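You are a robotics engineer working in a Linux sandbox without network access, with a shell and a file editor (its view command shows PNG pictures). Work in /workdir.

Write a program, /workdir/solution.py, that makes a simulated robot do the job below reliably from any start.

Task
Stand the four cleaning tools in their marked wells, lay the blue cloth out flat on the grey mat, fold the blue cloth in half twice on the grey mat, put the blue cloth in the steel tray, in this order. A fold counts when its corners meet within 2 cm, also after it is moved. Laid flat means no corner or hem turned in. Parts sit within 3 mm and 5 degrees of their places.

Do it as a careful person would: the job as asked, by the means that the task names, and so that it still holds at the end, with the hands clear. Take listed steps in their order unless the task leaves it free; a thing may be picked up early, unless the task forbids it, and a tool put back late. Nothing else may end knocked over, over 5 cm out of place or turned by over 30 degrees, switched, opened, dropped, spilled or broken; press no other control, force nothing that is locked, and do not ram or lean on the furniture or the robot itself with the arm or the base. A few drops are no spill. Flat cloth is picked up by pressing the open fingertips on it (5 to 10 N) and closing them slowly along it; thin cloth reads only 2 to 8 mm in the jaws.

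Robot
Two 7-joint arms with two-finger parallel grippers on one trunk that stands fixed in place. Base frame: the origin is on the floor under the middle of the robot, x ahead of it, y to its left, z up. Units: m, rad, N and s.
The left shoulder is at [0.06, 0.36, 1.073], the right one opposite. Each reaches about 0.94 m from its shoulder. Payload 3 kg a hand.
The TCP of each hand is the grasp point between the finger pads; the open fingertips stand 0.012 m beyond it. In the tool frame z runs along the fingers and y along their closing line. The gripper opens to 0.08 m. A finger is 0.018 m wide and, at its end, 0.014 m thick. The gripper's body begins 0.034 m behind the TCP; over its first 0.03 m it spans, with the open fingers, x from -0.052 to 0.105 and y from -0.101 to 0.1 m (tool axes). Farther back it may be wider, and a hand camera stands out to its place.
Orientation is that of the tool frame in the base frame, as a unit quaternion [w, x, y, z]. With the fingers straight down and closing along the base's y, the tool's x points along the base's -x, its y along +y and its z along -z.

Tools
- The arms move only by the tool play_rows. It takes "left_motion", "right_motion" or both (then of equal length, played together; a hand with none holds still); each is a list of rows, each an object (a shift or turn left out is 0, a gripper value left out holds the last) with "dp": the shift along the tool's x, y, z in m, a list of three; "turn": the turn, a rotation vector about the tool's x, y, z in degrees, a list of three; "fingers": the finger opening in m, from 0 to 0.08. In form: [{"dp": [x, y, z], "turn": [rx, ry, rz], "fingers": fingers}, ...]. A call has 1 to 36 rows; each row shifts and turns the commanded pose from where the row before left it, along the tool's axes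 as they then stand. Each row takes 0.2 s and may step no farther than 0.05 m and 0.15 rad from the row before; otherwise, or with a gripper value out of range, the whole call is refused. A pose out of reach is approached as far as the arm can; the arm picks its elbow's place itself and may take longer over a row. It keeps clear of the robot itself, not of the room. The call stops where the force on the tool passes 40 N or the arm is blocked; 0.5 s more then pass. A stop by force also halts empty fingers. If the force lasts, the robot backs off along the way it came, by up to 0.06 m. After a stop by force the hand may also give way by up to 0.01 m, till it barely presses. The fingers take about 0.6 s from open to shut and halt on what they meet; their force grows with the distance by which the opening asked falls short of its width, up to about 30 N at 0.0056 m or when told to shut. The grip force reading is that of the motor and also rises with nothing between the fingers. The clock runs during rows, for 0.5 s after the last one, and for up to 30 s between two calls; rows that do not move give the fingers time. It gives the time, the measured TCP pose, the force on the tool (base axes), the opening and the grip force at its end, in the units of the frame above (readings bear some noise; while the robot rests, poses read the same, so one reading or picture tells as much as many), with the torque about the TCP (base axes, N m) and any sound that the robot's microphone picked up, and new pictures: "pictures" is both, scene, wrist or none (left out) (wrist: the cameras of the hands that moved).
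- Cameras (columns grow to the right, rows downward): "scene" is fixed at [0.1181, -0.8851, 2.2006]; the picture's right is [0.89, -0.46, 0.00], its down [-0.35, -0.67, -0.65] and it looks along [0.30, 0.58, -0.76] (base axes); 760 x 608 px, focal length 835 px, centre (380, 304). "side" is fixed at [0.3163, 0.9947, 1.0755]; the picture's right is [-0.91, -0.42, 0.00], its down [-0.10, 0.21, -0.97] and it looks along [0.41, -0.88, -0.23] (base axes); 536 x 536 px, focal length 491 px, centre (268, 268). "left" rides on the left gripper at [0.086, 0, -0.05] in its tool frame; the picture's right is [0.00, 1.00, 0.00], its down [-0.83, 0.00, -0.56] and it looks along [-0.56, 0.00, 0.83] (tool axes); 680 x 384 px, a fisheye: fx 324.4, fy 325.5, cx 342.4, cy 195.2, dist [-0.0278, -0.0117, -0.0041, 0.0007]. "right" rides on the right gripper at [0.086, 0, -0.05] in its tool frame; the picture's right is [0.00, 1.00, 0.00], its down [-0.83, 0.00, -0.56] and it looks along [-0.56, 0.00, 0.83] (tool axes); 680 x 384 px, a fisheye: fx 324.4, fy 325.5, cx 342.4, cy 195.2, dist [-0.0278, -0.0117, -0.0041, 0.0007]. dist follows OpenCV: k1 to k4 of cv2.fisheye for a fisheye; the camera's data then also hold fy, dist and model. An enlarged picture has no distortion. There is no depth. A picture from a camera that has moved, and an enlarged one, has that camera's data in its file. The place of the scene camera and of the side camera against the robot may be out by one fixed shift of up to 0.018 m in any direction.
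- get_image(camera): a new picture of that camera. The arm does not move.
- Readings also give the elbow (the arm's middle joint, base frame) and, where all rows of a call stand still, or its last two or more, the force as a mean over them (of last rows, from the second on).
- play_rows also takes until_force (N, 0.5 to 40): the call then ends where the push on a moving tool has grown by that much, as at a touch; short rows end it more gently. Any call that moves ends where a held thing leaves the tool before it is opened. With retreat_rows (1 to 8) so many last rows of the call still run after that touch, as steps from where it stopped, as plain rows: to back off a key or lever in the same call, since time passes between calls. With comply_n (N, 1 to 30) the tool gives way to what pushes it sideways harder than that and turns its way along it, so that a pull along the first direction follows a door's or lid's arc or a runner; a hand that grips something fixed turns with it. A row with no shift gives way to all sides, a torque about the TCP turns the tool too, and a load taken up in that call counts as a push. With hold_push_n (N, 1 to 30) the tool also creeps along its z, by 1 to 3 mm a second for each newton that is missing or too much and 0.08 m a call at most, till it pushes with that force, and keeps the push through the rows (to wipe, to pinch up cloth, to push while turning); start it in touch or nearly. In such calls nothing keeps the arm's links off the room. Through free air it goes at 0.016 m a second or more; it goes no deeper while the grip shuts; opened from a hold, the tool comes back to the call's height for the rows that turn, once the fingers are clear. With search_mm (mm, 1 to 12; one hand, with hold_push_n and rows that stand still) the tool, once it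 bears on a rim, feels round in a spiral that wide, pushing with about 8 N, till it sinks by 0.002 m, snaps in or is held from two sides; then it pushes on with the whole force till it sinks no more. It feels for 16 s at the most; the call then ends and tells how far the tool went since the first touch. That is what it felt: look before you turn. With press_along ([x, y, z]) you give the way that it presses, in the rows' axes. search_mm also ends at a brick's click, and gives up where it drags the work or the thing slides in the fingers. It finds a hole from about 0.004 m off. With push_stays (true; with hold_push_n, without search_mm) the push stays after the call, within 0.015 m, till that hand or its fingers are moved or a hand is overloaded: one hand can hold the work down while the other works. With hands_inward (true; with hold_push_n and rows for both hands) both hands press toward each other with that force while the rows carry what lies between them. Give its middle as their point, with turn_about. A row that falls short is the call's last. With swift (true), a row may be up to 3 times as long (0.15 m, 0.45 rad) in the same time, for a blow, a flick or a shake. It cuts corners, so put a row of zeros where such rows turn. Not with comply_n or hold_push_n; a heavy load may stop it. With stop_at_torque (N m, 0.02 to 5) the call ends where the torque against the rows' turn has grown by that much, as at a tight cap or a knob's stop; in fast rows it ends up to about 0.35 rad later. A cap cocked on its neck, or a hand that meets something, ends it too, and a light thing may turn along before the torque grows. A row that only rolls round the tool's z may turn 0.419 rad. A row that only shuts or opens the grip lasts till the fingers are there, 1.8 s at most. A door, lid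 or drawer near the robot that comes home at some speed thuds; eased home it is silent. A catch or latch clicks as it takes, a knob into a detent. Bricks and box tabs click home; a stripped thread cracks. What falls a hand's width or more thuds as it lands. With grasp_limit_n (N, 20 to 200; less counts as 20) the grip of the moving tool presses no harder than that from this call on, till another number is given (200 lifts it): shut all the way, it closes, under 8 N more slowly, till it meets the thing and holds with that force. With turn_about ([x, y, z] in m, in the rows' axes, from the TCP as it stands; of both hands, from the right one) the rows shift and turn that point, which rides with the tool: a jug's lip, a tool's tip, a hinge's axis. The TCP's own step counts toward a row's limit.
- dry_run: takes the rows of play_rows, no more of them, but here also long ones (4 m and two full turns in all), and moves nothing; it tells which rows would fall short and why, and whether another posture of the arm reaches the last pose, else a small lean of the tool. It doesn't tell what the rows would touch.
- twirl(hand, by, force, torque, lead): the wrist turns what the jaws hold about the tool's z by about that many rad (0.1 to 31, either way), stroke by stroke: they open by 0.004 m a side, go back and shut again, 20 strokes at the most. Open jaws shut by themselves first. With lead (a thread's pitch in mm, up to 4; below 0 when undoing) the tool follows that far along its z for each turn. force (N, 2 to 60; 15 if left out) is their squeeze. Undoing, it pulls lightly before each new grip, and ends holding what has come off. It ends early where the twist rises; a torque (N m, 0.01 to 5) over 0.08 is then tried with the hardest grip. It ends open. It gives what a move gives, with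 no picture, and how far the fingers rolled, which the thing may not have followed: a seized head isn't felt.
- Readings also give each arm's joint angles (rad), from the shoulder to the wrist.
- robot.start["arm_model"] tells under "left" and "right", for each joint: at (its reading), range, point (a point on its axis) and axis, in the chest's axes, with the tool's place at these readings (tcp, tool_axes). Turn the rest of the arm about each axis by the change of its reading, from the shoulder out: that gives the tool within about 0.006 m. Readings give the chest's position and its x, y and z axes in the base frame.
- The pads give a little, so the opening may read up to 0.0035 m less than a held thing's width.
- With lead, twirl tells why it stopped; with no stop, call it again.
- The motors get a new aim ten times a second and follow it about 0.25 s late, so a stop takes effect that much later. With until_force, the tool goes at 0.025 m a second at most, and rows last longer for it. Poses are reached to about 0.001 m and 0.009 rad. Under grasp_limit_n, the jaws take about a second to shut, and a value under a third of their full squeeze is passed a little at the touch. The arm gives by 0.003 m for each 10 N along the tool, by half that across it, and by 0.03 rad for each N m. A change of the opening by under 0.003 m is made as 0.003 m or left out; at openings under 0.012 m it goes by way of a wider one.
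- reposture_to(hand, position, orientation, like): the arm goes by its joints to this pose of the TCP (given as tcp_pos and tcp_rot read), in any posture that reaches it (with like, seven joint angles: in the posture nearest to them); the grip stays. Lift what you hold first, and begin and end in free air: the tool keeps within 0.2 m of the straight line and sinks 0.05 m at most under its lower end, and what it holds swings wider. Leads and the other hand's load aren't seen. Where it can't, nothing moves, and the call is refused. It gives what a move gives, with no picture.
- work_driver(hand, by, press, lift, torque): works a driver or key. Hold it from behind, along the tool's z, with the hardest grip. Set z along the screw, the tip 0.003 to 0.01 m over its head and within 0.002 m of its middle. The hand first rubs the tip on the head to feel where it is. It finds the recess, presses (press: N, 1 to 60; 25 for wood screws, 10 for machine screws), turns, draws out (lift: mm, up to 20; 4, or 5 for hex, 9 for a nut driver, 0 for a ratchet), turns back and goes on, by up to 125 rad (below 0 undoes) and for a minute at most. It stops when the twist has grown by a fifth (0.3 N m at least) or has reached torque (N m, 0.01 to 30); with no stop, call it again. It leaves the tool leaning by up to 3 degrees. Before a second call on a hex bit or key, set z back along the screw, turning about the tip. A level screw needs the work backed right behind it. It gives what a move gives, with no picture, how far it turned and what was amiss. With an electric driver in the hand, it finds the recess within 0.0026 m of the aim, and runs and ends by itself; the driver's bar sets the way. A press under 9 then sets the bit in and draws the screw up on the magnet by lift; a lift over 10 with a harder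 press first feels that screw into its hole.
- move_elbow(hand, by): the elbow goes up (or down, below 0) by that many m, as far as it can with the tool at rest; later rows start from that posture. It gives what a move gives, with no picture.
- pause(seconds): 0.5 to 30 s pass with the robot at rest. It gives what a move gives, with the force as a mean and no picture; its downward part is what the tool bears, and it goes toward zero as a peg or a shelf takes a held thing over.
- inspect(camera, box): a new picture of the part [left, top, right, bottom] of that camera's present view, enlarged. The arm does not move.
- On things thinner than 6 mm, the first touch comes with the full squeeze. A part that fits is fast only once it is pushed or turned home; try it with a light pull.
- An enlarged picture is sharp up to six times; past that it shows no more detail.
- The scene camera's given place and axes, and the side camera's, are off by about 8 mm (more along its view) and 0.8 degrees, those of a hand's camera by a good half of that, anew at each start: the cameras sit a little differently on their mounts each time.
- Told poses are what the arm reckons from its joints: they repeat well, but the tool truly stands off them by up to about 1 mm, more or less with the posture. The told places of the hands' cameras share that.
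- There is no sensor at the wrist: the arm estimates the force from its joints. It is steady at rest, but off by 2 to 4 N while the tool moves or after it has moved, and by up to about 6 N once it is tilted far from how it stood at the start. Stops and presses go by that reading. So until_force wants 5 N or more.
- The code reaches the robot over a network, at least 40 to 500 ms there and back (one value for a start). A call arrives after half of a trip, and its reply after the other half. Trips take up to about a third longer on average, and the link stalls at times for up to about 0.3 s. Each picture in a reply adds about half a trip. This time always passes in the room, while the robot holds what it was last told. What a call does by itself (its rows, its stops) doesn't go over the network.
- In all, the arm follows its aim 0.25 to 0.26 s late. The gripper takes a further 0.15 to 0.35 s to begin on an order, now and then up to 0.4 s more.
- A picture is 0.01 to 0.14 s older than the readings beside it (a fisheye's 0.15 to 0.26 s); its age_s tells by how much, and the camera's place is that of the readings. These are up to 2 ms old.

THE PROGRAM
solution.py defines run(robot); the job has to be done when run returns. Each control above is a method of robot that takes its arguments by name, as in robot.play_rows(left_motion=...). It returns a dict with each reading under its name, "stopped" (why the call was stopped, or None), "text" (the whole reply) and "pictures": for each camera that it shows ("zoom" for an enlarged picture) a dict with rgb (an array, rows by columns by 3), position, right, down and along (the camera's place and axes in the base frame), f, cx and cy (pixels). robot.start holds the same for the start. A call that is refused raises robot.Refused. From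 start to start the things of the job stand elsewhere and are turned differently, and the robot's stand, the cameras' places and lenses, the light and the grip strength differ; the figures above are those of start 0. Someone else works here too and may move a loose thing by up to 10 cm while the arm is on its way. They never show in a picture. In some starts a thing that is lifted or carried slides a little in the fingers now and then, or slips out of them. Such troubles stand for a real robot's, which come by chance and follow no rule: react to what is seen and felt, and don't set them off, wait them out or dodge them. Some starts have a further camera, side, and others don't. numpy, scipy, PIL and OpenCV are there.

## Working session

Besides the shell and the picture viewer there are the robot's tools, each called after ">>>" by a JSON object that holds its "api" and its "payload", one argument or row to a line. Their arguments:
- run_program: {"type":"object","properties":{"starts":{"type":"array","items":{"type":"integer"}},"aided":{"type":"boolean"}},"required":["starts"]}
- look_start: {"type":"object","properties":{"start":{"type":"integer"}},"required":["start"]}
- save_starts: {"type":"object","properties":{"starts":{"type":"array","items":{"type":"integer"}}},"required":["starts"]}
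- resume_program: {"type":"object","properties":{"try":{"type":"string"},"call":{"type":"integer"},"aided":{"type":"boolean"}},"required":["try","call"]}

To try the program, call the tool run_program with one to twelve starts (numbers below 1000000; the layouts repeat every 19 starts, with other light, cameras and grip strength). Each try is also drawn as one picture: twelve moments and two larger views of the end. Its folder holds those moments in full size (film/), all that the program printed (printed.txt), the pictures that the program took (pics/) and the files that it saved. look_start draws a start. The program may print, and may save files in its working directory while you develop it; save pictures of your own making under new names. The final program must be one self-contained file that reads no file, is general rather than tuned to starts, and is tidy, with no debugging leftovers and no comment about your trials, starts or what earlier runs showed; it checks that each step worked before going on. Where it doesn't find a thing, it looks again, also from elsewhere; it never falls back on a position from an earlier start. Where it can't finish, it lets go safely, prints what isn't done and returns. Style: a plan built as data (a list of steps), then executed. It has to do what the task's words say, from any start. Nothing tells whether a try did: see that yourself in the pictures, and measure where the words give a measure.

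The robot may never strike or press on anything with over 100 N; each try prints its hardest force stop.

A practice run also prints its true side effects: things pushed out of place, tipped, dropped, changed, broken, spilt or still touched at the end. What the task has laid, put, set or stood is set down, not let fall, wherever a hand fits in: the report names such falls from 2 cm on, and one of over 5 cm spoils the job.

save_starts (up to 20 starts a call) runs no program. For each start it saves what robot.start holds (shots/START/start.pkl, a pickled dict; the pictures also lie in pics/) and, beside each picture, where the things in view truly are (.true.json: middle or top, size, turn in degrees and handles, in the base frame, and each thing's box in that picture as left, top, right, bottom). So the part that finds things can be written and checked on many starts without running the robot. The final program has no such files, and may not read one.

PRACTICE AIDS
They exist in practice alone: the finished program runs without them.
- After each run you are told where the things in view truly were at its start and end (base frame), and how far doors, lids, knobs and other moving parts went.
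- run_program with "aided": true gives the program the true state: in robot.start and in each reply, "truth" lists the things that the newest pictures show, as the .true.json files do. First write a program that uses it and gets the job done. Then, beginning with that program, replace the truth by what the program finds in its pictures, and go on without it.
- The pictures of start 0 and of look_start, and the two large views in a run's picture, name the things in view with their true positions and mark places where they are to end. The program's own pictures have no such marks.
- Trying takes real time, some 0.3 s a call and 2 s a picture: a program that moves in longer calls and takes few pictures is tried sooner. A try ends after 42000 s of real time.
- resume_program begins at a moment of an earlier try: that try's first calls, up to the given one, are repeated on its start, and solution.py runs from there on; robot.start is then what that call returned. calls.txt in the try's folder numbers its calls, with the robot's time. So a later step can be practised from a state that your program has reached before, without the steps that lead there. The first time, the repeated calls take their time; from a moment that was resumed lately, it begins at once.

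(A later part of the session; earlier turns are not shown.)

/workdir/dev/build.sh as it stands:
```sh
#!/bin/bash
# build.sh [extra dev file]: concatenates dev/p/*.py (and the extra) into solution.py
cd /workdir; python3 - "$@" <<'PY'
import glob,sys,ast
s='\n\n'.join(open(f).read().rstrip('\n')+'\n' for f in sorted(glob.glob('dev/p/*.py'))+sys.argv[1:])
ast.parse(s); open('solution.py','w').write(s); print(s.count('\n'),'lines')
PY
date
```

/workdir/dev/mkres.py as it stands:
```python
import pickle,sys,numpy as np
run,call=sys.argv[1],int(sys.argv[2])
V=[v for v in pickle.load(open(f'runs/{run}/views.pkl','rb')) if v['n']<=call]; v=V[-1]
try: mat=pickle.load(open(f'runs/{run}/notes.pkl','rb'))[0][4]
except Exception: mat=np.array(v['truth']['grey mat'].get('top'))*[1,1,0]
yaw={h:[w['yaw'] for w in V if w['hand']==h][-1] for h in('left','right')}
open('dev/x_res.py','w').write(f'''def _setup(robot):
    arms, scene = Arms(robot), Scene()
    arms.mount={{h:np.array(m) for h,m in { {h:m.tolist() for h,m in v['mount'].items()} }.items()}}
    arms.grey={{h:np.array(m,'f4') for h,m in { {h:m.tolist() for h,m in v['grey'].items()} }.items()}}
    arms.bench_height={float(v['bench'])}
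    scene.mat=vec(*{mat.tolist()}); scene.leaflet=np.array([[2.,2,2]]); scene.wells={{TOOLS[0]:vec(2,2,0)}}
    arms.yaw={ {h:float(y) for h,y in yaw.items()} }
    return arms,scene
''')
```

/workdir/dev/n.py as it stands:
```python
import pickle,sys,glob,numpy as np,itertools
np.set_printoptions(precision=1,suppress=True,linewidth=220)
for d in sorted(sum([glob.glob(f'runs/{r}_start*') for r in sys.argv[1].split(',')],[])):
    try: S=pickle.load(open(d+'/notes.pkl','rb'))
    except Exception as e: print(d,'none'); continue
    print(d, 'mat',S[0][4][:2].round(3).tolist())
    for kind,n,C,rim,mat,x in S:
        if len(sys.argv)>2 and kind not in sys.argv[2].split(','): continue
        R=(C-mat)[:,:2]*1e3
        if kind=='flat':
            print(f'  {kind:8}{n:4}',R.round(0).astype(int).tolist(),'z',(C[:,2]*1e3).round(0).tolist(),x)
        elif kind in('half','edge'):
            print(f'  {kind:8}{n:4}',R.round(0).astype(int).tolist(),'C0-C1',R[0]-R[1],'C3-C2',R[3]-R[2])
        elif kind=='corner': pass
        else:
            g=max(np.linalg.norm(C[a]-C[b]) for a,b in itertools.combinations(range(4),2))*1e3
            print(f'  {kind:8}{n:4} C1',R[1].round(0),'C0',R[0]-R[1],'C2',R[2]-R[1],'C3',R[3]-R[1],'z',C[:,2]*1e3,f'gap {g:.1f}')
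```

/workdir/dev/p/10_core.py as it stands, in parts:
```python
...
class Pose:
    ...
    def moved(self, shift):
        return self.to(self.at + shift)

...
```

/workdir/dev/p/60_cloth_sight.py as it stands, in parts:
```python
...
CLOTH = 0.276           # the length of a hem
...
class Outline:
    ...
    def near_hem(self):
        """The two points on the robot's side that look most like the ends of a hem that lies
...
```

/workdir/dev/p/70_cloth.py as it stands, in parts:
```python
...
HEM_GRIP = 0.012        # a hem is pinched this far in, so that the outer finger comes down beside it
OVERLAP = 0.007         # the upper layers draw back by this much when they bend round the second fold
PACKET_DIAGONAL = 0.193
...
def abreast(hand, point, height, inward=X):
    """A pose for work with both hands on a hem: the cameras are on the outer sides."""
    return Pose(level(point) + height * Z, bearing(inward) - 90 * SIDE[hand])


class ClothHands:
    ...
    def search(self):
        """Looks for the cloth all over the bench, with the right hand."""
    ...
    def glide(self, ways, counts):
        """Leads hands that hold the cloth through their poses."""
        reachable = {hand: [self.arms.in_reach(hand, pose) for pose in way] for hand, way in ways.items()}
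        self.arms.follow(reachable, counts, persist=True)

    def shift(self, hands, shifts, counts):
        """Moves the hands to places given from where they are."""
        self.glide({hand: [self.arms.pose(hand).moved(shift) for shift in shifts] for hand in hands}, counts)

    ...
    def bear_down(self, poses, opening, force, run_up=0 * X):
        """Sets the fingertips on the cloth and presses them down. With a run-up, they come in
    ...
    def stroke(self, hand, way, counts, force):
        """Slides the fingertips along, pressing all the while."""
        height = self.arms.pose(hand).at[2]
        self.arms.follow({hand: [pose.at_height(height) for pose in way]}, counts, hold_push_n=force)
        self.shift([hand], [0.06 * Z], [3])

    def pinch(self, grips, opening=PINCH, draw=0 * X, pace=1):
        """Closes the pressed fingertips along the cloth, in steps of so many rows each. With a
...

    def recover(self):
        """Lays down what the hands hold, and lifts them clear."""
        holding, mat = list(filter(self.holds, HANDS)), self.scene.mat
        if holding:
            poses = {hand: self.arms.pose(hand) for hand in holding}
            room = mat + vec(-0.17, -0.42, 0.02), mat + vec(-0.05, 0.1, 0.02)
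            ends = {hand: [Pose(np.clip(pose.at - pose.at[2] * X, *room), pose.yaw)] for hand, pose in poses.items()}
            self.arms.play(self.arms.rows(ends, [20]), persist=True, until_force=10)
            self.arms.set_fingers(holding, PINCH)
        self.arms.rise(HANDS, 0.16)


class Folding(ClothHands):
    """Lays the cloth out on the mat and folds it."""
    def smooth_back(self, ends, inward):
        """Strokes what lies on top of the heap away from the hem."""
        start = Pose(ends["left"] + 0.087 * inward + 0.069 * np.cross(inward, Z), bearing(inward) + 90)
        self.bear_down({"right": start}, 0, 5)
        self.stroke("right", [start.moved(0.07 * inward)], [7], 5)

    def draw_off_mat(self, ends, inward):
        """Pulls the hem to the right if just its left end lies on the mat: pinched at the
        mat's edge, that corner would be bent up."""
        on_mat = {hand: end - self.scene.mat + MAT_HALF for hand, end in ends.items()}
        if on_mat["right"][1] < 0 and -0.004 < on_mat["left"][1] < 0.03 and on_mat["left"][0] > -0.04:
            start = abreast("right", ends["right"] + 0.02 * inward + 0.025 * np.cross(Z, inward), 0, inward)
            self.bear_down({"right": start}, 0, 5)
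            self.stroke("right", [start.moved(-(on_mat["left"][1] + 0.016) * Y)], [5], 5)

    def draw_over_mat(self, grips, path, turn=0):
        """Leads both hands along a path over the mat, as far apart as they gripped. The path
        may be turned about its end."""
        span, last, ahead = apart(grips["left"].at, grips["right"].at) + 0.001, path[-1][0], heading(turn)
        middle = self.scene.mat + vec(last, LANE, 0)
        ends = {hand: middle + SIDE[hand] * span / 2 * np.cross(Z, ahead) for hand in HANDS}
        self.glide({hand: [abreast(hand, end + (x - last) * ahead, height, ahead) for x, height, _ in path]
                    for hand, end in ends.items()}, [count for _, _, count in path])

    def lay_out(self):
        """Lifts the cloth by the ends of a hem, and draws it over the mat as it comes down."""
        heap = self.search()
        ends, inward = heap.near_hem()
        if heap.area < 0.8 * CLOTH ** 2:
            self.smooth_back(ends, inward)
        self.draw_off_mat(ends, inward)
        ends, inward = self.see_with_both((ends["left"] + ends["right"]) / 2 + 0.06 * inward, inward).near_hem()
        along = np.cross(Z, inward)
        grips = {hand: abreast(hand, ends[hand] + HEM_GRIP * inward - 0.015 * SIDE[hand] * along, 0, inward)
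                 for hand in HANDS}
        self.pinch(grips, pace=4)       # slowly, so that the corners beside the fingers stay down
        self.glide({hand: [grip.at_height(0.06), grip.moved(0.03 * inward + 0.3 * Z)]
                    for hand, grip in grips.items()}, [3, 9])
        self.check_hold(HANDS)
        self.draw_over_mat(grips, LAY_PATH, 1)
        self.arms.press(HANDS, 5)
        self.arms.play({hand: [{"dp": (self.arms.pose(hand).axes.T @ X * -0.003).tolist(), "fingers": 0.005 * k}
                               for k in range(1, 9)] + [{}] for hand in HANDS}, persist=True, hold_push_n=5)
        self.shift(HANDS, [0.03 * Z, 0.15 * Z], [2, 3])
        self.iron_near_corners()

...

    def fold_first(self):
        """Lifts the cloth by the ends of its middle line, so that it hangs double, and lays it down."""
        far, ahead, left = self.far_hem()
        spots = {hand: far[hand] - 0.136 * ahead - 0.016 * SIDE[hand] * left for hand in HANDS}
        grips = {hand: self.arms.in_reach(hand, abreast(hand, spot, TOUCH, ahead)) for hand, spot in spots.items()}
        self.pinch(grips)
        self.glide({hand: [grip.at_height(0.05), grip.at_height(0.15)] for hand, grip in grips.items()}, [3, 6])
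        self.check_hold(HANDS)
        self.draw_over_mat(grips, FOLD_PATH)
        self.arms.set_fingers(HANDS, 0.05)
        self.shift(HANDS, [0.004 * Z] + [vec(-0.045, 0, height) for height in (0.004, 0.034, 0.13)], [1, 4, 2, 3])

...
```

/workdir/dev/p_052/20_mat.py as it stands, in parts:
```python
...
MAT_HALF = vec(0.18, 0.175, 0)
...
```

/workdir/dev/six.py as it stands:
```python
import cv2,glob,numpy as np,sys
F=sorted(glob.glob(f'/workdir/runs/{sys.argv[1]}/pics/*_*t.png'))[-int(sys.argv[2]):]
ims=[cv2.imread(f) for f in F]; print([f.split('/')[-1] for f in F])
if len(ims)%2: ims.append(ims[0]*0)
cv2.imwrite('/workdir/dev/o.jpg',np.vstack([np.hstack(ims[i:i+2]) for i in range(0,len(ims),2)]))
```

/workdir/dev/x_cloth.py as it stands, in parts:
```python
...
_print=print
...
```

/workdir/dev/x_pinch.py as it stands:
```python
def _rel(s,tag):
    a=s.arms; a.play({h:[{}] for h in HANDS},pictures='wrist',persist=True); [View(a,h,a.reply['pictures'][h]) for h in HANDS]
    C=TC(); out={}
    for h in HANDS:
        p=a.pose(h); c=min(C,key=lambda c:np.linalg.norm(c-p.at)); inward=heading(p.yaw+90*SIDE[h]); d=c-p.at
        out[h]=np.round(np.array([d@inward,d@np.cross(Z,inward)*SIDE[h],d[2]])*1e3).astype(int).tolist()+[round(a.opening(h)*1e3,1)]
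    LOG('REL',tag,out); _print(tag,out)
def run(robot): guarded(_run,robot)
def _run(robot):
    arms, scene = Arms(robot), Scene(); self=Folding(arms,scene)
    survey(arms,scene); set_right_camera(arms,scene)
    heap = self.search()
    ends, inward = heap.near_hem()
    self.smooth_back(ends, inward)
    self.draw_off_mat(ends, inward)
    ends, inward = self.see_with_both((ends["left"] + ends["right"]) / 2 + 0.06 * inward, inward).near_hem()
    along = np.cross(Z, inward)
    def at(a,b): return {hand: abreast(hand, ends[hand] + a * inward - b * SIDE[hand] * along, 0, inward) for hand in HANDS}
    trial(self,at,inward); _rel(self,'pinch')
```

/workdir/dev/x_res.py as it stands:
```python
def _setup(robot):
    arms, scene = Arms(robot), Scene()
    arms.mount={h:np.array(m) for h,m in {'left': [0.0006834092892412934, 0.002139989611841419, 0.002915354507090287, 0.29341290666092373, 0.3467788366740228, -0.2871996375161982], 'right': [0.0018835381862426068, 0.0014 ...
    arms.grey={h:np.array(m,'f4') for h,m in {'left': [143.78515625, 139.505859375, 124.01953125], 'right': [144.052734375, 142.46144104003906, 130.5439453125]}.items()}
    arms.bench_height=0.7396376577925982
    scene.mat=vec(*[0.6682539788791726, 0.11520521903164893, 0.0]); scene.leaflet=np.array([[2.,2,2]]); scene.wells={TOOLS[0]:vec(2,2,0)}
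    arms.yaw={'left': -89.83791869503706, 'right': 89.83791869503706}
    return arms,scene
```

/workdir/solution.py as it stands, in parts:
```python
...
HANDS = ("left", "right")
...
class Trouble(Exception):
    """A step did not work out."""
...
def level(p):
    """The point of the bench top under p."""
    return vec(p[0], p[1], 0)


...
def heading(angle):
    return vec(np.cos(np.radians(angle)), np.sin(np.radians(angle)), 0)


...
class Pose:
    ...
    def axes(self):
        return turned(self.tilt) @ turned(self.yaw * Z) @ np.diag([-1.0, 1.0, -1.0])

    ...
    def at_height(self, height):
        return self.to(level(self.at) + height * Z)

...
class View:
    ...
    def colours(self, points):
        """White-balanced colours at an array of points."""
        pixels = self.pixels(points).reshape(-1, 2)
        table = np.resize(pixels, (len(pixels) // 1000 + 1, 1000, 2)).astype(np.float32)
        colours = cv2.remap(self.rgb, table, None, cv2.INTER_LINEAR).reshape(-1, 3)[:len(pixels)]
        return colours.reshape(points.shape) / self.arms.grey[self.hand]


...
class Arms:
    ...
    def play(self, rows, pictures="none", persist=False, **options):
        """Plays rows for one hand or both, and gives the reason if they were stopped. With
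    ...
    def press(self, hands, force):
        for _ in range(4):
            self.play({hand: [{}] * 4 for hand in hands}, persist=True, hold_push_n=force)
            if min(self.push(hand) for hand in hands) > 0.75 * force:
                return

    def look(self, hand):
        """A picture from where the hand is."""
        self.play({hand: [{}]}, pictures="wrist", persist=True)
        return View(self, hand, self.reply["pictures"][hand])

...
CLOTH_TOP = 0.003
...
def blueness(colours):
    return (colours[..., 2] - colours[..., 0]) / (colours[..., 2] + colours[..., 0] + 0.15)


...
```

View /workdir/dev/o.jpg

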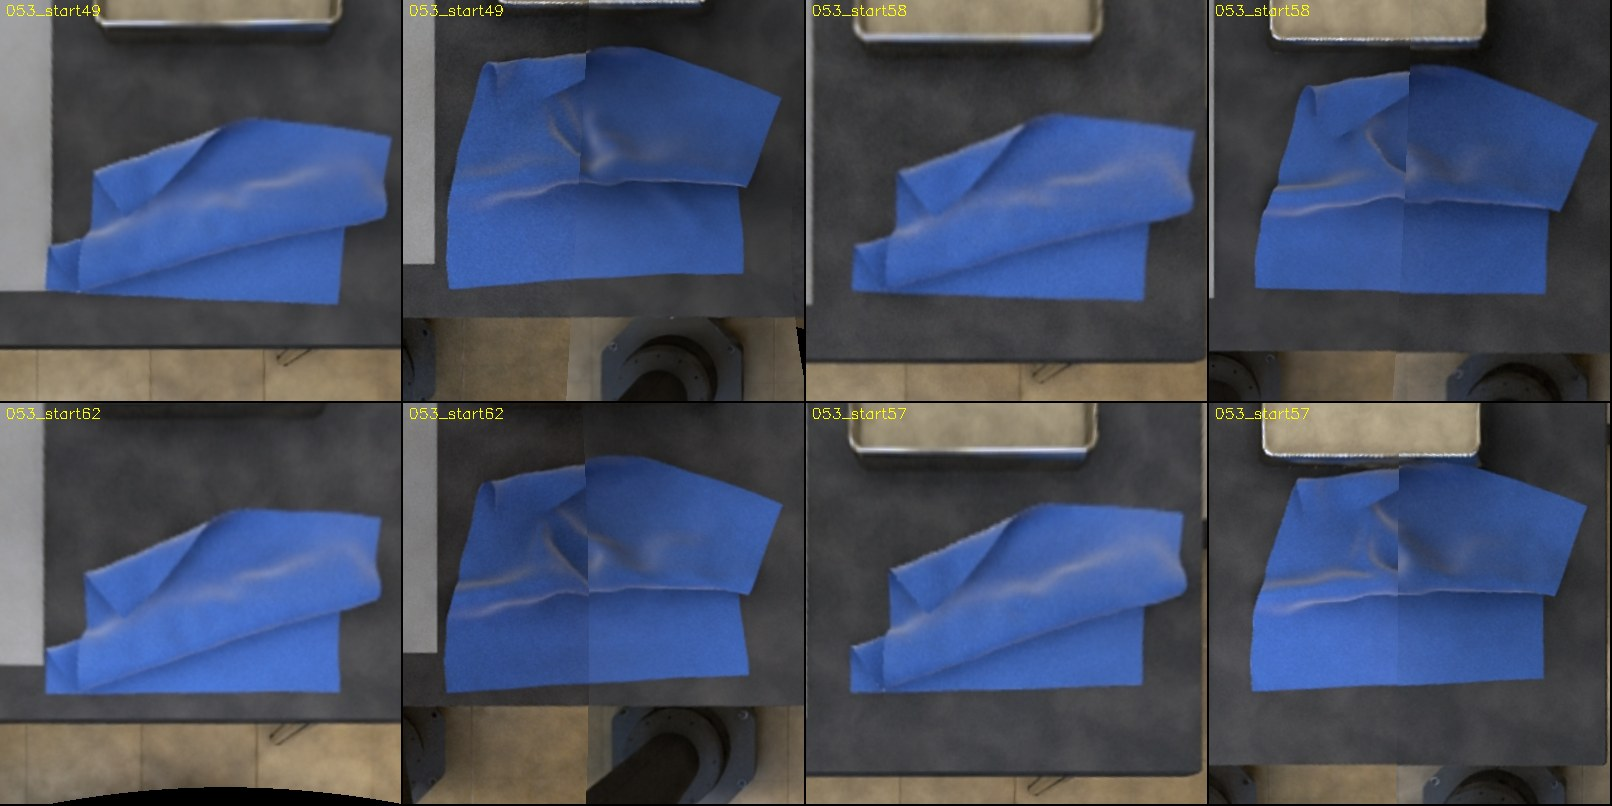

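```bash
cd /workdir; python3 - <<'E'
p='dev/p/70_cloth.py'; s=open(p).read()
old=s[s.index("    def draw_off_mat"):s.index("    def draw_over_mat")]
new='''    def find_heap(self):
        """Finds the cloth, and pulls it to the right if just its near left corner lies on the
        mat: pinched at the mat's edge, that corner would be bent up."""
        heap = self.search()
        ends, inward = heap.near_hem()
        on_mat = {hand: end - self.scene.mat + MAT_HALF for hand, end in ends.items()}
        if on_mat["right"][1] < 0 and -0.004 < on_mat["left"][1] < 0.03 and on_mat["left"][0] > -0.04:
            start = abreast("right", ends["right"] + 0.03 * inward + 0.025 * np.cross(Z, inward), 0, inward)
            self.bear_down({"right": start}, 0, 5)
            self.stroke("right", [start.moved(-(on_mat["left"][1] + 0.016) * Y)], [5], 5)
            heap = self.search()
        return heap

'''
s=s.replace(old,new)
s=s.replace('''        heap = self.search()
        ends, inward = heap.near_hem()
        if heap.area < 0.8 * CLOTH ** 2:
            self.smooth_back(ends, inward)
        self.draw_off_mat(ends, inward)
''','''        heap = self.find_heap()
        ends, inward = heap.near_hem()
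        if heap.area < 0.8 * CLOTH ** 2:
            self.smooth_back(ends, inward)
''')
open(p,'w').write(s)
p='dev/x_pinch.py'; s=open(p).read()
s=s.replace("heap = self.search()","heap = self.find_heap()").replace("    self.draw_off_mat(ends, inward)\n","")
open(p,'w').write(s)
E
cat > /tmp/x_v.py <<'E'
def trial(self,at,inward):
    _print('area',round(self.scene.cloth.area/CLOTH**2,3))
    self.pinch(at(HEM_GRIP,0.015),pace=4)
E
dev/build.sh dev/x_log.py dev/x_cloth.py dev/x_pinch.py /tmp/x_v.py
```

```text
1778 lines
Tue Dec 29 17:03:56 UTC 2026
```

>>> {"api": "run_program", "payload": {
  "starts": [11,30,49,68,87,106,125,144],
  "aided": true
}}

```text
start 11: the program ran to its end; ended at 105 s after 49 calls; force stops 0; side effects: ck cloth is still touched; picture: runs/063_start11/film.png
truly, at the start (base frame, m): dust blower middle [0.499, 0.408, 0.797], turned 115.0 degrees; dropper bottle middle [0.567, 0.418, 0.785], turned 75.0 degrees; swab tube middle [0.844, 0.401, 0.789], turned -60.0 degrees; lens brush middle [0.719, 0.486, 0.791], turned -106.0 degrees; blue cloth middle [0.551, -0.213, 0.746], its own corners [[0.476, -0.318, 0.741], [0.627, -0.367, 0.741], [0.552, -0.127, 0.746], [0.489, -0.054, 0.743]], 51% lying open; grey mat top [0.668, 0.115, 0.742], turned -90.0 degrees; steel tray top [0.813, -0.21, 0.744], turned -90.0 degrees; steel tray middle [0.813, -0.21, 0.752], turned -90.0 degrees; thumb nut middle [0.668, 0.648, 0.746], turned 90.0 degrees; thumb nut middle [0.738, 0.648, 0.746], turned 90.0 degrees
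truly, at the end (base frame, m): dust blower middle [0.499, 0.408, 0.797], turned 115.0 degrees; dropper bottle middle [0.567, 0.418, 0.785], turned 75.0 degrees; swab tube middle [0.844, 0.401, 0.789], turned -60.0 degrees; lens brush middle [0.719, 0.486, 0.791], turned -106.0 degrees; blue cloth middle [0.573, -0.218, 0.745], its own corners [[0.495, -0.326, 0.757], [0.635, -0.377, 0.741], [0.617, -0.13, 0.741], [0.494, -0.071, 0.741]], 68% lying open; grey mat top [0.668, 0.115, 0.742], turned -90.0 degrees; steel tray top [0.813, -0.21, 0.744], turned -90.0 degrees; steel tray middle [0.813, -0.21, 0.752], turned -90.0 degrees
area 0.66
pinch {'left': [0, 14, -13, 2.0], 'right': [3, 6, 3, 8.7]}

start 30: the program ran to its end; ended at 116 s after 50 calls; force stops 0; side effects: ck cloth is still touched; picture: runs/063_start30/film.png
truly, at the start (base frame, m): dust blower middle [0.499, 0.408, 0.797], turned 115.0 degrees; dropper bottle middle [0.567, 0.418, 0.785], turned 75.0 degrees; swab tube middle [0.844, 0.401, 0.789], turned -60.0 degrees; lens brush middle [0.719, 0.486, 0.791], turned -106.0 degrees; blue cloth middle [0.551, -0.213, 0.746], its own corners [[0.476, -0.318, 0.741], [0.627, -0.367, 0.741], [0.552, -0.127, 0.746], [0.489, -0.054, 0.743]], 51% lying open; grey mat top [0.668, 0.115, 0.742], turned -90.0 degrees; steel tray top [0.813, -0.21, 0.744], turned -90.0 degrees
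truly, at the end (base frame, m): dust blower middle [0.499, 0.408, 0.797], turned 115.0 degrees; dropper bottle middle [0.567, 0.418, 0.785], turned 75.0 degrees; swab tube middle [0.844, 0.401, 0.789], turned -60.0 degrees; lens brush middle [0.719, 0.486, 0.791], turned -106.0 degrees; blue cloth middle [0.573, -0.22, 0.745], its own corners [[0.492, -0.338, 0.741], [0.637, -0.379, 0.741], [0.617, -0.131, 0.741], [0.496, -0.072, 0.741]], 68% lying open; grey mat top [0.668, 0.115, 0.742], turned -90.0 degrees; steel tray top [0.813, -0.21, 0.744], turned -90.0 degrees; steel tray middle [0.813, -0.21, 0.752], turned -90.0 degrees
area 0.652
pinch {'left': [0, 14, -13, 1.9], 'right': [-1, 17, -13, 1.9]}

start 49: the program ran to its end; ended at 118 s after 50 calls; force stops 0; side effects: ck cloth is still touched; picture: runs/063_start49/film.png
truly, at the start (base frame, m): dust blower middle [0.499, 0.408, 0.797], turned 115.0 degrees; dropper bottle middle [0.567, 0.418, 0.785], turned 75.0 degrees; swab tube middle [0.844, 0.401, 0.789], turned -60.0 degrees; lens brush middle [0.719, 0.486, 0.791], turned -106.0 degrees; blue cloth middle [0.551, -0.213, 0.746], its own corners [[0.476, -0.318, 0.741], [0.627, -0.367, 0.741], [0.552, -0.127, 0.746], [0.489, -0.054, 0.743]], 51% lying open; grey mat top [0.668, 0.115, 0.742], turned -90.0 degrees; steel tray top [0.813, -0.21, 0.744], turned -90.0 degrees; steel tray middle [0.813, -0.21, 0.752], turned -90.0 degrees
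truly, at the end (base frame, m): dust blower middle [0.499, 0.408, 0.797], turned 115.0 degrees; dropper bottle middle [0.567, 0.418, 0.785], turned 75.0 degrees; swab tube middle [0.844, 0.401, 0.789], turned -60.0 degrees; lens brush middle [0.719, 0.486, 0.791], turned -106.0 degrees; blue cloth middle [0.573, -0.221, 0.745], its own corners [[0.492, -0.339, 0.741], [0.639, -0.381, 0.741], [0.619, -0.133, 0.741], [0.494, -0.073, 0.741]], 70% lying open; grey mat top [0.668, 0.115, 0.742], turned -90.0 degrees; steel tray top [0.813, -0.21, 0.744], turned -90.0 degrees; steel tray middle [0.813, -0.21, 0.752], turned -90.0 degrees
area 0.659
pinch {'left': [0, 17, -14, 1.9], 'right': [0, 16, -13, 1.9]}

start 68: the program ran to its end; ended at 127 s after 54 calls; force stops 0; side effects: ck cloth is still touched; picture: runs/063_start68/film.png
truly, at the start (base frame, m): dust blower middle [0.499, 0.408, 0.797], turned 115.0 degrees; dropper bottle middle [0.567, 0.418, 0.785], turned 75.0 degrees; swab tube middle [0.844, 0.401, 0.789], turned -60.0 degrees; lens brush middle [0.719, 0.486, 0.791], turned -106.0 degrees; blue cloth middle [0.551, -0.213, 0.746], its own corners [[0.476, -0.318, 0.741], [0.627, -0.367, 0.741], [0.552, -0.127, 0.746], [0.489, -0.054, 0.743]], 51% lying open; grey mat top [0.668, 0.115, 0.742], turned -90.0 degrees; steel tray top [0.813, -0.21, 0.744], turned -90.0 degrees; steel tray middle [0.813, -0.21, 0.752], turned -90.0 degrees; thumb nut middle [0.668, 0.648, 0.746], turned 90.0 degrees
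truly, at the end (base frame, m): dust blower middle [0.499, 0.408, 0.797], turned 115.0 degrees; dropper bottle middle [0.567, 0.418, 0.785], turned 75.0 degrees; swab tube middle [0.844, 0.401, 0.789], turned -60.0 degrees; lens brush middle [0.719, 0.486, 0.791], turned -106.0 degrees; blue cloth middle [0.572, -0.219, 0.745], its own corners [[0.49, -0.337, 0.741], [0.633, -0.378, 0.741], [0.618, -0.131, 0.741], [0.496, -0.07, 0.741]], 68% lying open; grey mat top [0.668, 0.115, 0.742], turned -90.0 degrees; steel tray top [0.813, -0.21, 0.744], turned -90.0 degrees; steel tray middle [0.813, -0.21, 0.752], turned -90.0 degrees
area 0.655
pinch {'left': [-1, 15, -12, 2.1], 'right': [0, 17, -12, 2.1]}

start 87: the program ran to its end; ended at 112 s after 51 calls; force stops 0; side effects: ck cloth is still touched; picture: runs/063_start87/film.png
truly, at the start (base frame, m): dust blower middle [0.499, 0.408, 0.797], turned 115.0 degrees; dropper bottle middle [0.567, 0.418, 0.785], turned 75.0 degrees; swab tube middle [0.844, 0.401, 0.789], turned -60.0 degrees; lens brush middle [0.719, 0.486, 0.791], turned -106.0 degrees; blue cloth middle [0.551, -0.213, 0.746], its own corners [[0.476, -0.318, 0.741], [0.627, -0.367, 0.741], [0.552, -0.127, 0.746], [0.489, -0.054, 0.743]], 51% lying open; grey mat top [0.668, 0.115, 0.742], turned -90.0 degrees; steel tray top [0.813, -0.21, 0.744], turned -90.0 degrees; steel tray middle [0.813, -0.21, 0.752], turned -90.0 degrees
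truly, at the end (base frame, m): dust blower middle [0.499, 0.408, 0.797], turned 115.0 degrees; dropper bottle middle [0.567, 0.418, 0.785], turned 75.0 degrees; swab tube middle [0.844, 0.401, 0.789], turned -60.0 degrees; lens brush middle [0.719, 0.486, 0.791], turned -106.0 degrees; blue cloth middle [0.573, -0.22, 0.745], its own corners [[0.489, -0.335, 0.741], [0.635, -0.381, 0.741], [0.619, -0.133, 0.741], [0.497, -0.07, 0.741]], 69% lying open; grey mat top [0.668, 0.115, 0.742], turned -90.0 degrees; steel tray top [0.813, -0.21, 0.744], turned -90.0 degrees; steel tray middle [0.813, -0.21, 0.752], turned -90.0 degrees
area 0.656
pinch {'left': [-1, 16, -12, 1.9], 'right': [-1, 16, -13, 1.9]}

start 106: the program ran to its end; ended at 108 s after 49 calls; force stops 0; side effects: ck cloth is still touched; picture: runs/063_start106/film.png
truly, at the start (base frame, m): dust blower middle [0.499, 0.408, 0.797], turned 115.0 degrees; dropper bottle middle [0.567, 0.418, 0.785], turned 75.0 degrees; swab tube middle [0.844, 0.401, 0.789], turned -60.0 degrees; lens brush middle [0.719, 0.485, 0.791], turned -106.0 degrees; blue cloth middle [0.55, -0.213, 0.746], its own corners [[0.476, -0.319, 0.741], [0.627, -0.367, 0.741], [0.552, -0.128, 0.746], [0.489, -0.054, 0.743]], 51% lying open; grey mat top [0.668, 0.115, 0.742], turned -90.0 degrees; steel tray top [0.813, -0.21, 0.744], turned -90.0 degrees; steel tray middle [0.813, -0.21, 0.752], turned -90.0 degrees; thumb nut middle [0.668, 0.648, 0.746], turned 90.0 degrees; thumb nut middle [0.738, 0.648, 0.746], turned 90.0 degrees; thumb nut middle [0.808, 0.648, 0.746], turned 90.0 degrees
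truly, at the end (base frame, m): dust blower middle [0.499, 0.408, 0.797], turned 115.0 degrees; dropper bottle middle [0.567, 0.418, 0.785], turned 75.0 degrees; swab tube middle [0.844, 0.401, 0.789], turned -60.0 degrees; lens brush middle [0.719, 0.485, 0.791], turned -106.0 degrees; blue cloth middle [0.572, -0.222, 0.745], its own corners [[0.492, -0.339, 0.741], [0.636, -0.38, 0.741], [0.617, -0.132, 0.741], [0.494, -0.074, 0.741]], 69% lying open; grey mat top [0.668, 0.115, 0.742], turned -90.0 degrees; steel tray top [0.813, -0.21, 0.744], turned -90.0 degrees; steel tray middle [0.813, -0.21, 0.752], turned -90.0 degrees
area 0.655
pinch {'left': [1, 15, -13, 2.0], 'right': [0, 16, -13, 2.0]}

start 125: the program ran to its end; ended at 109 s after 51 calls; force stops 0; side effects: ck cloth is still touched; picture: runs/063_start125/film.png
truly, at the start (base frame, m): dust blower middle [0.499, 0.408, 0.797], turned 115.0 degrees; dropper bottle middle [0.567, 0.418, 0.785], turned 75.0 degrees; swab tube middle [0.844, 0.401, 0.789], turned -60.0 degrees; lens brush middle [0.719, 0.486, 0.791], turned -106.0 degrees; blue cloth middle [0.551, -0.213, 0.746], its own corners [[0.476, -0.318, 0.741], [0.627, -0.367, 0.741], [0.552, -0.127, 0.746], [0.489, -0.054, 0.743]], 51% lying open; grey mat top [0.668, 0.115, 0.742], turned -90.0 degrees; steel tray top [0.813, -0.21, 0.744], turned -90.0 degrees; steel tray middle [0.813, -0.21, 0.752], turned -90.0 degrees
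truly, at the end (base frame, m): dust blower middle [0.499, 0.408, 0.797], turned 115.0 degrees; dropper bottle middle [0.567, 0.418, 0.785], turned 75.0 degrees; swab tube middle [0.844, 0.401, 0.789], turned -60.0 degrees; lens brush middle [0.719, 0.486, 0.791], turned -106.0 degrees; blue cloth middle [0.572, -0.221, 0.746], its own corners [[0.491, -0.336, 0.741], [0.635, -0.38, 0.741], [0.617, -0.133, 0.741], [0.498, -0.071, 0.741]], 68% lying open; grey mat top [0.668, 0.115, 0.742], turned -90.0 degrees; steel tray top [0.813, -0.21, 0.744], turned -90.0 degrees; steel tray middle [0.813, -0.21, 0.752], turned -90.0 degrees
area 0.652
pinch {'left': [1, 16, -13, 2.1], 'right': [0, 15, -13, 2.1]}

start 144: the program ran to its end; ended at 113 s after 54 calls; force stops 0; side effects: ck cloth is still touched; picture: runs/063_start144/film.png
truly, at the start (base frame, m): dust blower middle [0.499, 0.408, 0.797], turned 115.0 degrees; dropper bottle middle [0.567, 0.418, 0.785], turned 75.0 degrees; swab tube middle [0.844, 0.401, 0.789], turned -60.0 degrees; lens brush middle [0.719, 0.486, 0.791], turned -106.0 degrees; blue cloth middle [0.551, -0.213, 0.746], its own corners [[0.476, -0.318, 0.741], [0.627, -0.367, 0.741], [0.552, -0.127, 0.746], [0.489, -0.054, 0.743]], 51% lying open; grey mat top [0.668, 0.115, 0.742], turned -90.0 degrees; steel tray top [0.813, -0.21, 0.744], turned -90.0 degrees; steel tray middle [0.813, -0.21, 0.752], turned -90.0 degrees; thumb nut middle [0.668, 0.648, 0.746], turned 90.0 degrees
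truly, at the end (base frame, m): dust blower middle [0.499, 0.408, 0.797], turned 115.0 degrees; dropper bottle middle [0.567, 0.418, 0.785], turned 75.0 degrees; swab tube middle [0.844, 0.401, 0.789], turned -60.0 degrees; lens brush middle [0.719, 0.486, 0.791], turned -106.0 degrees; blue cloth middle [0.571, -0.222, 0.745], its own corners [[0.491, -0.337, 0.741], [0.63, -0.382, 0.741], [0.616, -0.134, 0.741], [0.497, -0.072, 0.741]], 68% lying open; grey mat top [0.668, 0.115, 0.742], turned -90.0 degrees; steel tray top [0.813, -0.21, 0.744], turned -90.0 degrees; steel tray middle [0.813, -0.21, 0.752], turned -90.0 degrees
area 0.65
pinch {'left': [0, 17, -14, 2.0], 'right': [0, 14, -13, 2.0]}
```

```bash
cd /workdir; cp -r dev/p dev/p_063; python3 - <<'E'
p='dev/p/70_cloth.py'; s=open(p).read()
s=s.replace('ends["right"] + 0.03 * inward + 0.025 * np.cross(Z, inward), 0, inward)','ends["right"] + 0.02 * inward + 0.07 * np.cross(Z, inward), 0, inward)')
s=s.replace('''        self.arms.press(HANDS, 5)
        self.arms.play({hand: [{"dp": (self.arms.pose(hand).axes.T @ X * -0.003).tolist(), "fingers": 0.005 * k}
                               for k in range(1, 9)] + [{}] for hand in HANDS}, persist=True, hold_push_n=5)
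        self.shift(HANDS, [0.03 * Z, 0.15 * Z], [2, 3])
''','''        self.undo_pinch(8, -0.003 * X)
''')
s=s.replace('''    def recover(self):
        """Lays down what the hands hold''','''    def undo_pinch(self, steps, drift=0 * X):
        """Opens both hands step by step while they press, which draws the cloth flat, and lifts them."""
        self.arms.press(HANDS, 5)
        self.arms.play({hand: [{"dp": (self.arms.pose(hand).axes.T @ drift).tolist(), "fingers": 0.005 * k}
                               for k in range(1, steps + 1)] + [{}] for hand in HANDS}, persist=True, hold_push_n=5)
        self.shift(HANDS, [0.03 * Z, 0.15 * Z], [2, 3])

    def recover(self):
        """Lays down what the hands hold''')
s=s.replace('''    def fold_first(self):''','''    def off_middle(self, hand):
        """How much longer the side hem is on one side of a pinch than on the other."""
        view, pose, steps = self.arms.look(hand), self.arms.pose(hand), np.arange(-0.15, 0.15, 0.001)
        line = level(pose.at) + CLOTH_TOP * Z + 0.008 * heading(pose.yaw) + np.outer(steps, heading(pose.yaw + 90))
        blue = steps[blueness(view.colours(line)) > 0.16]
        return abs(blue.min() + blue.max())

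    def fold_first(self):''')
s=s.replace('''far[hand] - 0.136 * ahead - 0.016''','''far[hand] - MIDDLE_GRIP[hand] * ahead - 0.016''')
s=s.replace('''        self.pinch(grips)
        self.glide({hand: [grip.at_height(0.05)''','''        self.pinch(grips)
        if max(map(self.off_middle, HANDS)) > 0.016:
            self.undo_pinch(12)
            raise Trouble("the fingers have not got the cloth by its middle")
        self.glide({hand: [grip.at_height(0.05)''')
s=s.replace('''OVERLAP = 0.007 ''','''MIDDLE_GRIP = {"left": 0.137, "right": 0.134}       # from the far hem; the slant makes up for the second fold's
OVERLAP = 0.007 ''')
open(p,'w').write(s)
E
echo "watch(Folding,'off_middle')" >> dev/x_cloth.py
tail -5 runs/055_start57/solution.py; head -3 runs/055_start57/calls.txt; grep -n "fold the cloth in half$" -A4 runs/053_start57/log.txt | cut -c1-200; sed -n '186,192p' runs/053_start57/calls.txt | cut -c1-100; grep -n "^def _setup" -A8 runs/055_start57/solution.py | cut -c1-150
```

```text
    arms,scene=_setup(robot); s=Folding(arms,scene); M=scene.mat
    snap(arms,'pinched'); grips={h:arms.pose(h) for h in HANDS}
    s.glide({hand: [grip.at_height(0.05)] for hand, grip in grips.items()}, [3]); snap(arms,'50')
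    s.glide({hand: [grip.at_height(0.15)] for hand, grip in grips.items()}, [6]); snap(arms,'150')
    s.draw_over_mat(grips,FOLD_PATH); snap(arms,'down')
1 1.0 s play_rows
2 3.6 s play_rows
3 5.3 s play_rows
16:[150 277s] ===== fold the cloth in half
17-[154 290s]    pinched [(0.002, np.float64(0.0146)), (0.002, np.float64(0.0156))]
18-[160 306s] find_cloth (V160, V160) O(mid [0.6154 0.1237] turn -5.8 size [149.1, 291.3] area 0.516 whole True) | true corners to rim [-1.9, -0.4, -0.6, 6.6] sides [28.7, 275.3, 16.6, 274.9] diag [29
19-[160 306s] NOTE (half) | true [[642.0, -26.0, 5.0], [668.0, -14.0, 3.0], [695.0, 260.0, 3.0], [688.0, 245.0, 3.0]]
20-[160 306s] ===== fold the cloth in half again
--
52:[209 402s] PRINT Not done: fold the cloth in half
53-[209 402s] PRINT Not done: fold the cloth in half again
54-[209 402s] PRINT Not done: press the corners together
55-[209 402s] PRINT Not done: slide the cloth to the bench's edge
56-[209 402s] PRINT Not done: put the cloth in the tray
186 356.2 s play_rows
187 358.1 s play_rows
188 359.7 s play_rows
189 362.7 s play_rows
190 364.4 s play_rows
191 365.2 s play_rows
192 369.0 s play_rows
1753:def _setup(robot):
1754-    arms, scene = Arms(robot), Scene()
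1755-    arms.mount={h:np.array(m) for h,m in {'left': [-0.005611227779001988, 0.005941243325915606, -0.0002106936210632745, 0.006575687984762425, 0.6
1756-    arms.grey={h:np.array(m,'f4') for h,m in {'left': [155.49998474121094, 140.97705078125, 117.77783203125], 'right': [166.998046875, 165.775390
1757-    arms.bench_height=0.7399656208783748
1758-    scene.mat=vec(*[0.7177724361961838, 0.16558766921708332, 0.0]); scene.leaflet=np.array([[2.,2,2]]); scene.wells={TOOLS[0]:vec(2,2,0)}
1759-    arms.yaw={'left': -90.16208130496295, 'right': 90.16208130496295}
1760-    return arms,scene
1761-
```

```bash
cd /workdir; sed -n '153,155p' runs/053_start57/calls.txt; python3 dev/mkres.py 053_start57 154; cat > /tmp/x_w.py <<'E'
_mp2=make_plan
def make_plan(robot):
    global Arms,Scene
    arms,scene=_setup(robot); A,S=Arms,Scene
    Arms,Scene=(lambda r:arms),(lambda:scene)
    class _A2:
        def __new__(c,r): return arms
        rise=A.rise
    Arms=_A2; P=_mp2(robot); Arms,Scene=A,S
    f=Folding(arms,scene); real=P[4].action
    def first():
        P[4].action=real
        if max(map(f.off_middle,HANDS))>0.016:
            f.undo_pinch(12); raise Trouble('lopsided')
    P[4].action=first
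    done=[0]; lay,chk=P[3].action,P[3].check
    def skip():
        if done[0]: return lay()
    def skipc():
        if done[0]: return chk()
        done[0]=1
    P[3].action,P[3].check=skip,skipc
    return P[3:6]
E
dev/build.sh dev/x_log.py dev/x_cloth.py dev/x_res.py /tmp/x_w.py
```

```text
153 281.6 s play_rows
154 290.5 s play_rows
155 292.9 s play_rows
1804 lines
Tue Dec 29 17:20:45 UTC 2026
```

>>> {"api": "resume_program", "payload": {
  "try": "053_start57",
  "call": 154,
  "aided": true
}}

```text
start 57: the program ran to its end; ended at 361 s after 33 calls; force stops 0; side effects: none; picture: runs/064_start57/film.png
truly, at the start (base frame, m): dust blower middle [0.562, 0.526, 0.797], turned 94.0 degrees; dropper bottle middle [0.863, 0.533, 0.785], turned 16.0 degrees; swab tube middle [0.635, 0.5, 0.789], turned -106.0 degrees; lens brush middle [0.76, 0.489, 0.791], turned -67.0 degrees; blue cloth middle [0.635, -0.203, 0.746], its own corners [[0.568, -0.313, 0.741], [0.723, -0.351, 0.741], [0.626, -0.121, 0.749], [0.561, -0.05, 0.741]], 51% lying open; grey mat top [0.718, 0.165, 0.742], turned -90.0 degrees; steel tray top [0.863, -0.16, 0.744], turned -90.0 degrees; steel tray middle [0.863, -0.16, 0.752], turned -90.0 degrees
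truly, at the end (base frame, m): dust blower middle [0.826, 0.396, 0.803], turned 93.0 degrees; dropper bottle middle [0.751, 0.395, 0.791], turned 151.0 degrees; swab tube middle [0.684, 0.395, 0.795], turned -106.0 degrees; lens brush middle [0.622, 0.395, 0.798], turned 29.0 degrees; blue cloth middle [0.624, 0.069, 0.747], its own corners [[0.684, 0.001, 0.743], [0.687, 0.003, 0.743], [0.683, -0.005, 0.745], [0.669, 0.01, 0.751]], 27% lying open; grey mat top [0.718, 0.165, 0.742], turned -90.0 degrees; steel tray top [0.863, -0.16, 0.744], turned -90.0 degrees; steel tray middle [0.863, -0.16, 0.752], turned -90.0 degrees; thumb nut middle [0.718, 0.698, 0.746], turned 90.0 degrees; thumb nut middle [0.788, 0.698, 0.746], turned 90.0 degrees
Trouble: lopsided
The job is done.
END gap 21.4
```

```bash
cd /workdir; cut -c1-260 runs/064_start57/log.txt
```

```text
[1 291s] off_middle (left) -> 0.0050 
[2 292s] off_middle (right) -> 0.0290 
[5 300s] PRINT Trouble: lopsided
[7 302s] find_cloth (V7, V7) O(mid [0.6999 0.1411] turn 3.6 size [277.7, 278.6] area 0.966 whole True) | true corners to rim [-2.0, -1.8, -1.2, -1.4] sides [262.6, 273.3, 269.7, 271.7] diag [382.9, 378.8] z [3.0, 3.0, 3.0, 3.0]
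[7 302s] NOTE (flat, True, 0.9660) | true [[574.0, -8.0, 3.0], [836.0, 9.0, 3.0], [824.0, 282.0, 3.0], [555.0, 263.0, 3.0]]
[7 302s] ===== fold the cloth in half
[11 315s]    pinched [(0.002, np.float64(0.0145)), (0.002, np.float64(0.0156))]
[12 316s] off_middle (left) -> 0.0070 
[13 316s] off_middle (right) -> 0.0050 
[19 332s] find_cloth (V19, V19) O(mid [0.6266 0.14  ] turn 0.0 size [147.2, 280.8] area 0.501 whole True) | true corners to rim [-3.5, -4.8, 0.7, 3.8] sides [4.2, 275.0, 5.1, 273.0] diag [276.1, 272.0] z [6.0, 7.0, 7.0, 6.0]
[19 332s] NOTE (half) | true [[684.0, -2.0, 6.0], [688.0, -1.0, 7.0], [692.0, 274.0, 7.0], [688.0, 271.0, 6.0]]
[19 332s] ===== fold the cloth in half again
[23 342s]    pinched [(0.008, np.float64(0.0149))]
[25 345s] find_cloth (V25) O(mid [0.6228 0.0342] turn 0.0 size [140.0, 62.4] area 0.108 whole False) | true corners to rim [-3.1, -4.3, -25.6, -90.6] sides [4.1, 128.8, 76.3, 183.9] diag [127.7, 183.5] z [6.0, 6.0, 80.0, 104.0]
[33 361s] find_cloth (V33) O(mid [0.6284 0.0692] turn -2.0 size [145.9, 143.9] area 0.254 whole True) | true corners to rim [2.6, 0.4, -0.4, 12.2] sides [3.6, 9.2, 21.4, 19.2] diag [6.4, 20.9] z [3.0, 3.0, 5.0, 11.0]
[33 361s] NOTE (packet) | true [[684.0, 1.0, 3.0], [687.0, 3.0, 3.0], [683.0, -5.0, 5.0], [669.0, 10.0, 11.0]]
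[33 361s] PRINT The job is done.
[33 361s] PRINT END gap 21.4
```

```bash
cd /workdir; grep -h "pinched \[([0-9.]*, np.float64([0-9.]*))\]" runs/053*/log.txt runs/044*/log.txt | sed 's/.*pinched//' | tr '\n' ' '; python3 dev/n.py 053 half | grep half | head -5; grep -h "NOTE (half)" runs/053*/log.txt | cut -c1-200; python3 dev/six.py 064_start57 8
```

```text
 [(0.0039, np.float64(0.0164))]  [(0.0051, np.float64(0.0167))]  [(0.0022, np.float64(0.015))]  [(0.0041, np.float64(0.0156))]  [(0.0037, np.float64(0.0154))]  [(0.0039, np.float64(0.0159))]  [(0.0036, np.float64(0.0155))]  [(0.0062, np.float64(0.0153))]  [(0.0039, np.float64(0.0159))]  [(0.0036, np.float64(0.0151))]  [(0.0062, np.float64(0.0155))]  [(0.0034, np.float64(0.0162))]  [(0.0034, np.float64(0.0149))]  [(0.008, np.float64(0.0165))]  [(0.0049, np.float64(0.0156))]  [(0.0055, np.float64(0.0156))]  [(0.0036, np.float64(0.0154))]  [(0.0036, np.float64(0.0148))]  [(0.0036, np.float64(0.0146))]  [(0.0055, np.float64(0.0154))]  [(0.0054, np.float64(0.015))]  [(0.0034, np.float64(0.0157))]   half     148 [[-27, -166], [-29, -163], [-27, 111], [-29, 111]] C0-C1 [ 2. -3.] C3-C2 [-2.  0.]
  half     148 [[-30, -166], [-30, -166], [-26, 110], [-31, 107]] C0-C1 [0. 0.] C3-C2 [-5. -3.]
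  half     160 [[-76, -192], [-50, -180], [-23, 94], [-30, 79]] C0-C1 [-26. -12.] C3-C2 [ -7. -15.]
  half     178 [[-75, -190], [-49, -178], [-62, -180], [-10, -21]] C0-C1 [-26. -12.] C3-C2 [ 52. 159.]
  half     144 [[-32, -168], [-31, -169], [-25, 108], [-29, 106]] C0-C1 [-1.  1.] C3-C2 [-4. -2.]
[148 281s] NOTE (half) | true [[641.0, -51.0, 7.0], [639.0, -48.0, 7.0], [641.0, 226.0, 8.0], [639.0, 226.0, 7.0]]
[148 316s] NOTE (half) | true [[639.0, -51.0, 7.0], [639.0, -51.0, 8.0], [643.0, 225.0, 3.0], [638.0, 222.0, 3.0]]
[160 306s] NOTE (half) | true [[642.0, -26.0, 5.0], [668.0, -14.0, 3.0], [695.0, 260.0, 3.0], [688.0, 245.0, 3.0]]
[178 340s] NOTE (half) | true [[643.0, -24.0, 6.0], [669.0, -12.0, 3.0], [656.0, -14.0, 9.0], [708.0, 145.0, 3.0]]
[144 277s] NOTE (half) | true [[637.0, 47.0, 6.0], [638.0, 46.0, 7.0], [644.0, 323.0, 6.0], [640.0, 321.0, 6.0]]
[144 280s] NOTE (half) | true [[689.0, -101.0, 5.0], [690.0, -103.0, 6.0], [696.0, 173.0, 8.0], [691.0, 173.0, 6.0]]
[142 320s] NOTE (half) | true [[688.0, -2.0, 6.0], [688.0, -2.0, 7.0], [692.0, 275.0, 7.0], [687.0, 273.0, 6.0]]
[143 326s] NOTE (half) | true [[686.0, -99.0, 6.0], [686.0, -101.0, 7.0], [692.0, 175.0, 7.0], [687.0, 175.0, 6.0]]
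[159 326s] NOTE (half) | true [[537.0, -51.0, 7.0], [538.0, -49.0, 8.0], [543.0, 226.0, 8.0], [538.0, 226.0, 7.0]]
[159 321s] NOTE (half) | true [[737.0, -52.0, 7.0], [738.0, -51.0, 8.0], [745.0, 222.0, 8.0], [740.0, 224.0, 7.0]]
[149 283s] NOTE (half) | true [[588.0, -102.0, 5.0], [586.0, -102.0, 6.0], [594.0, 174.0, 8.0], [589.0, 174.0, 7.0]]
[140 304s] NOTE (half) | true [[591.0, -103.0, 7.0], [590.0, -102.0, 8.0], [594.0, 174.0, 8.0], [589.0, 174.0, 6.0]]
[164 350s] NOTE (half) | true [[639.0, -53.0, 6.0], [638.0, -51.0, 7.0], [642.0, 223.0, 12.0], [639.0, 211.0, 8.0]]
['197_left.png', '197_right.png', '203_left.png', '204_right.png', '210_left.png', '210_right.png', '217_right.png', '226_right.png']
```

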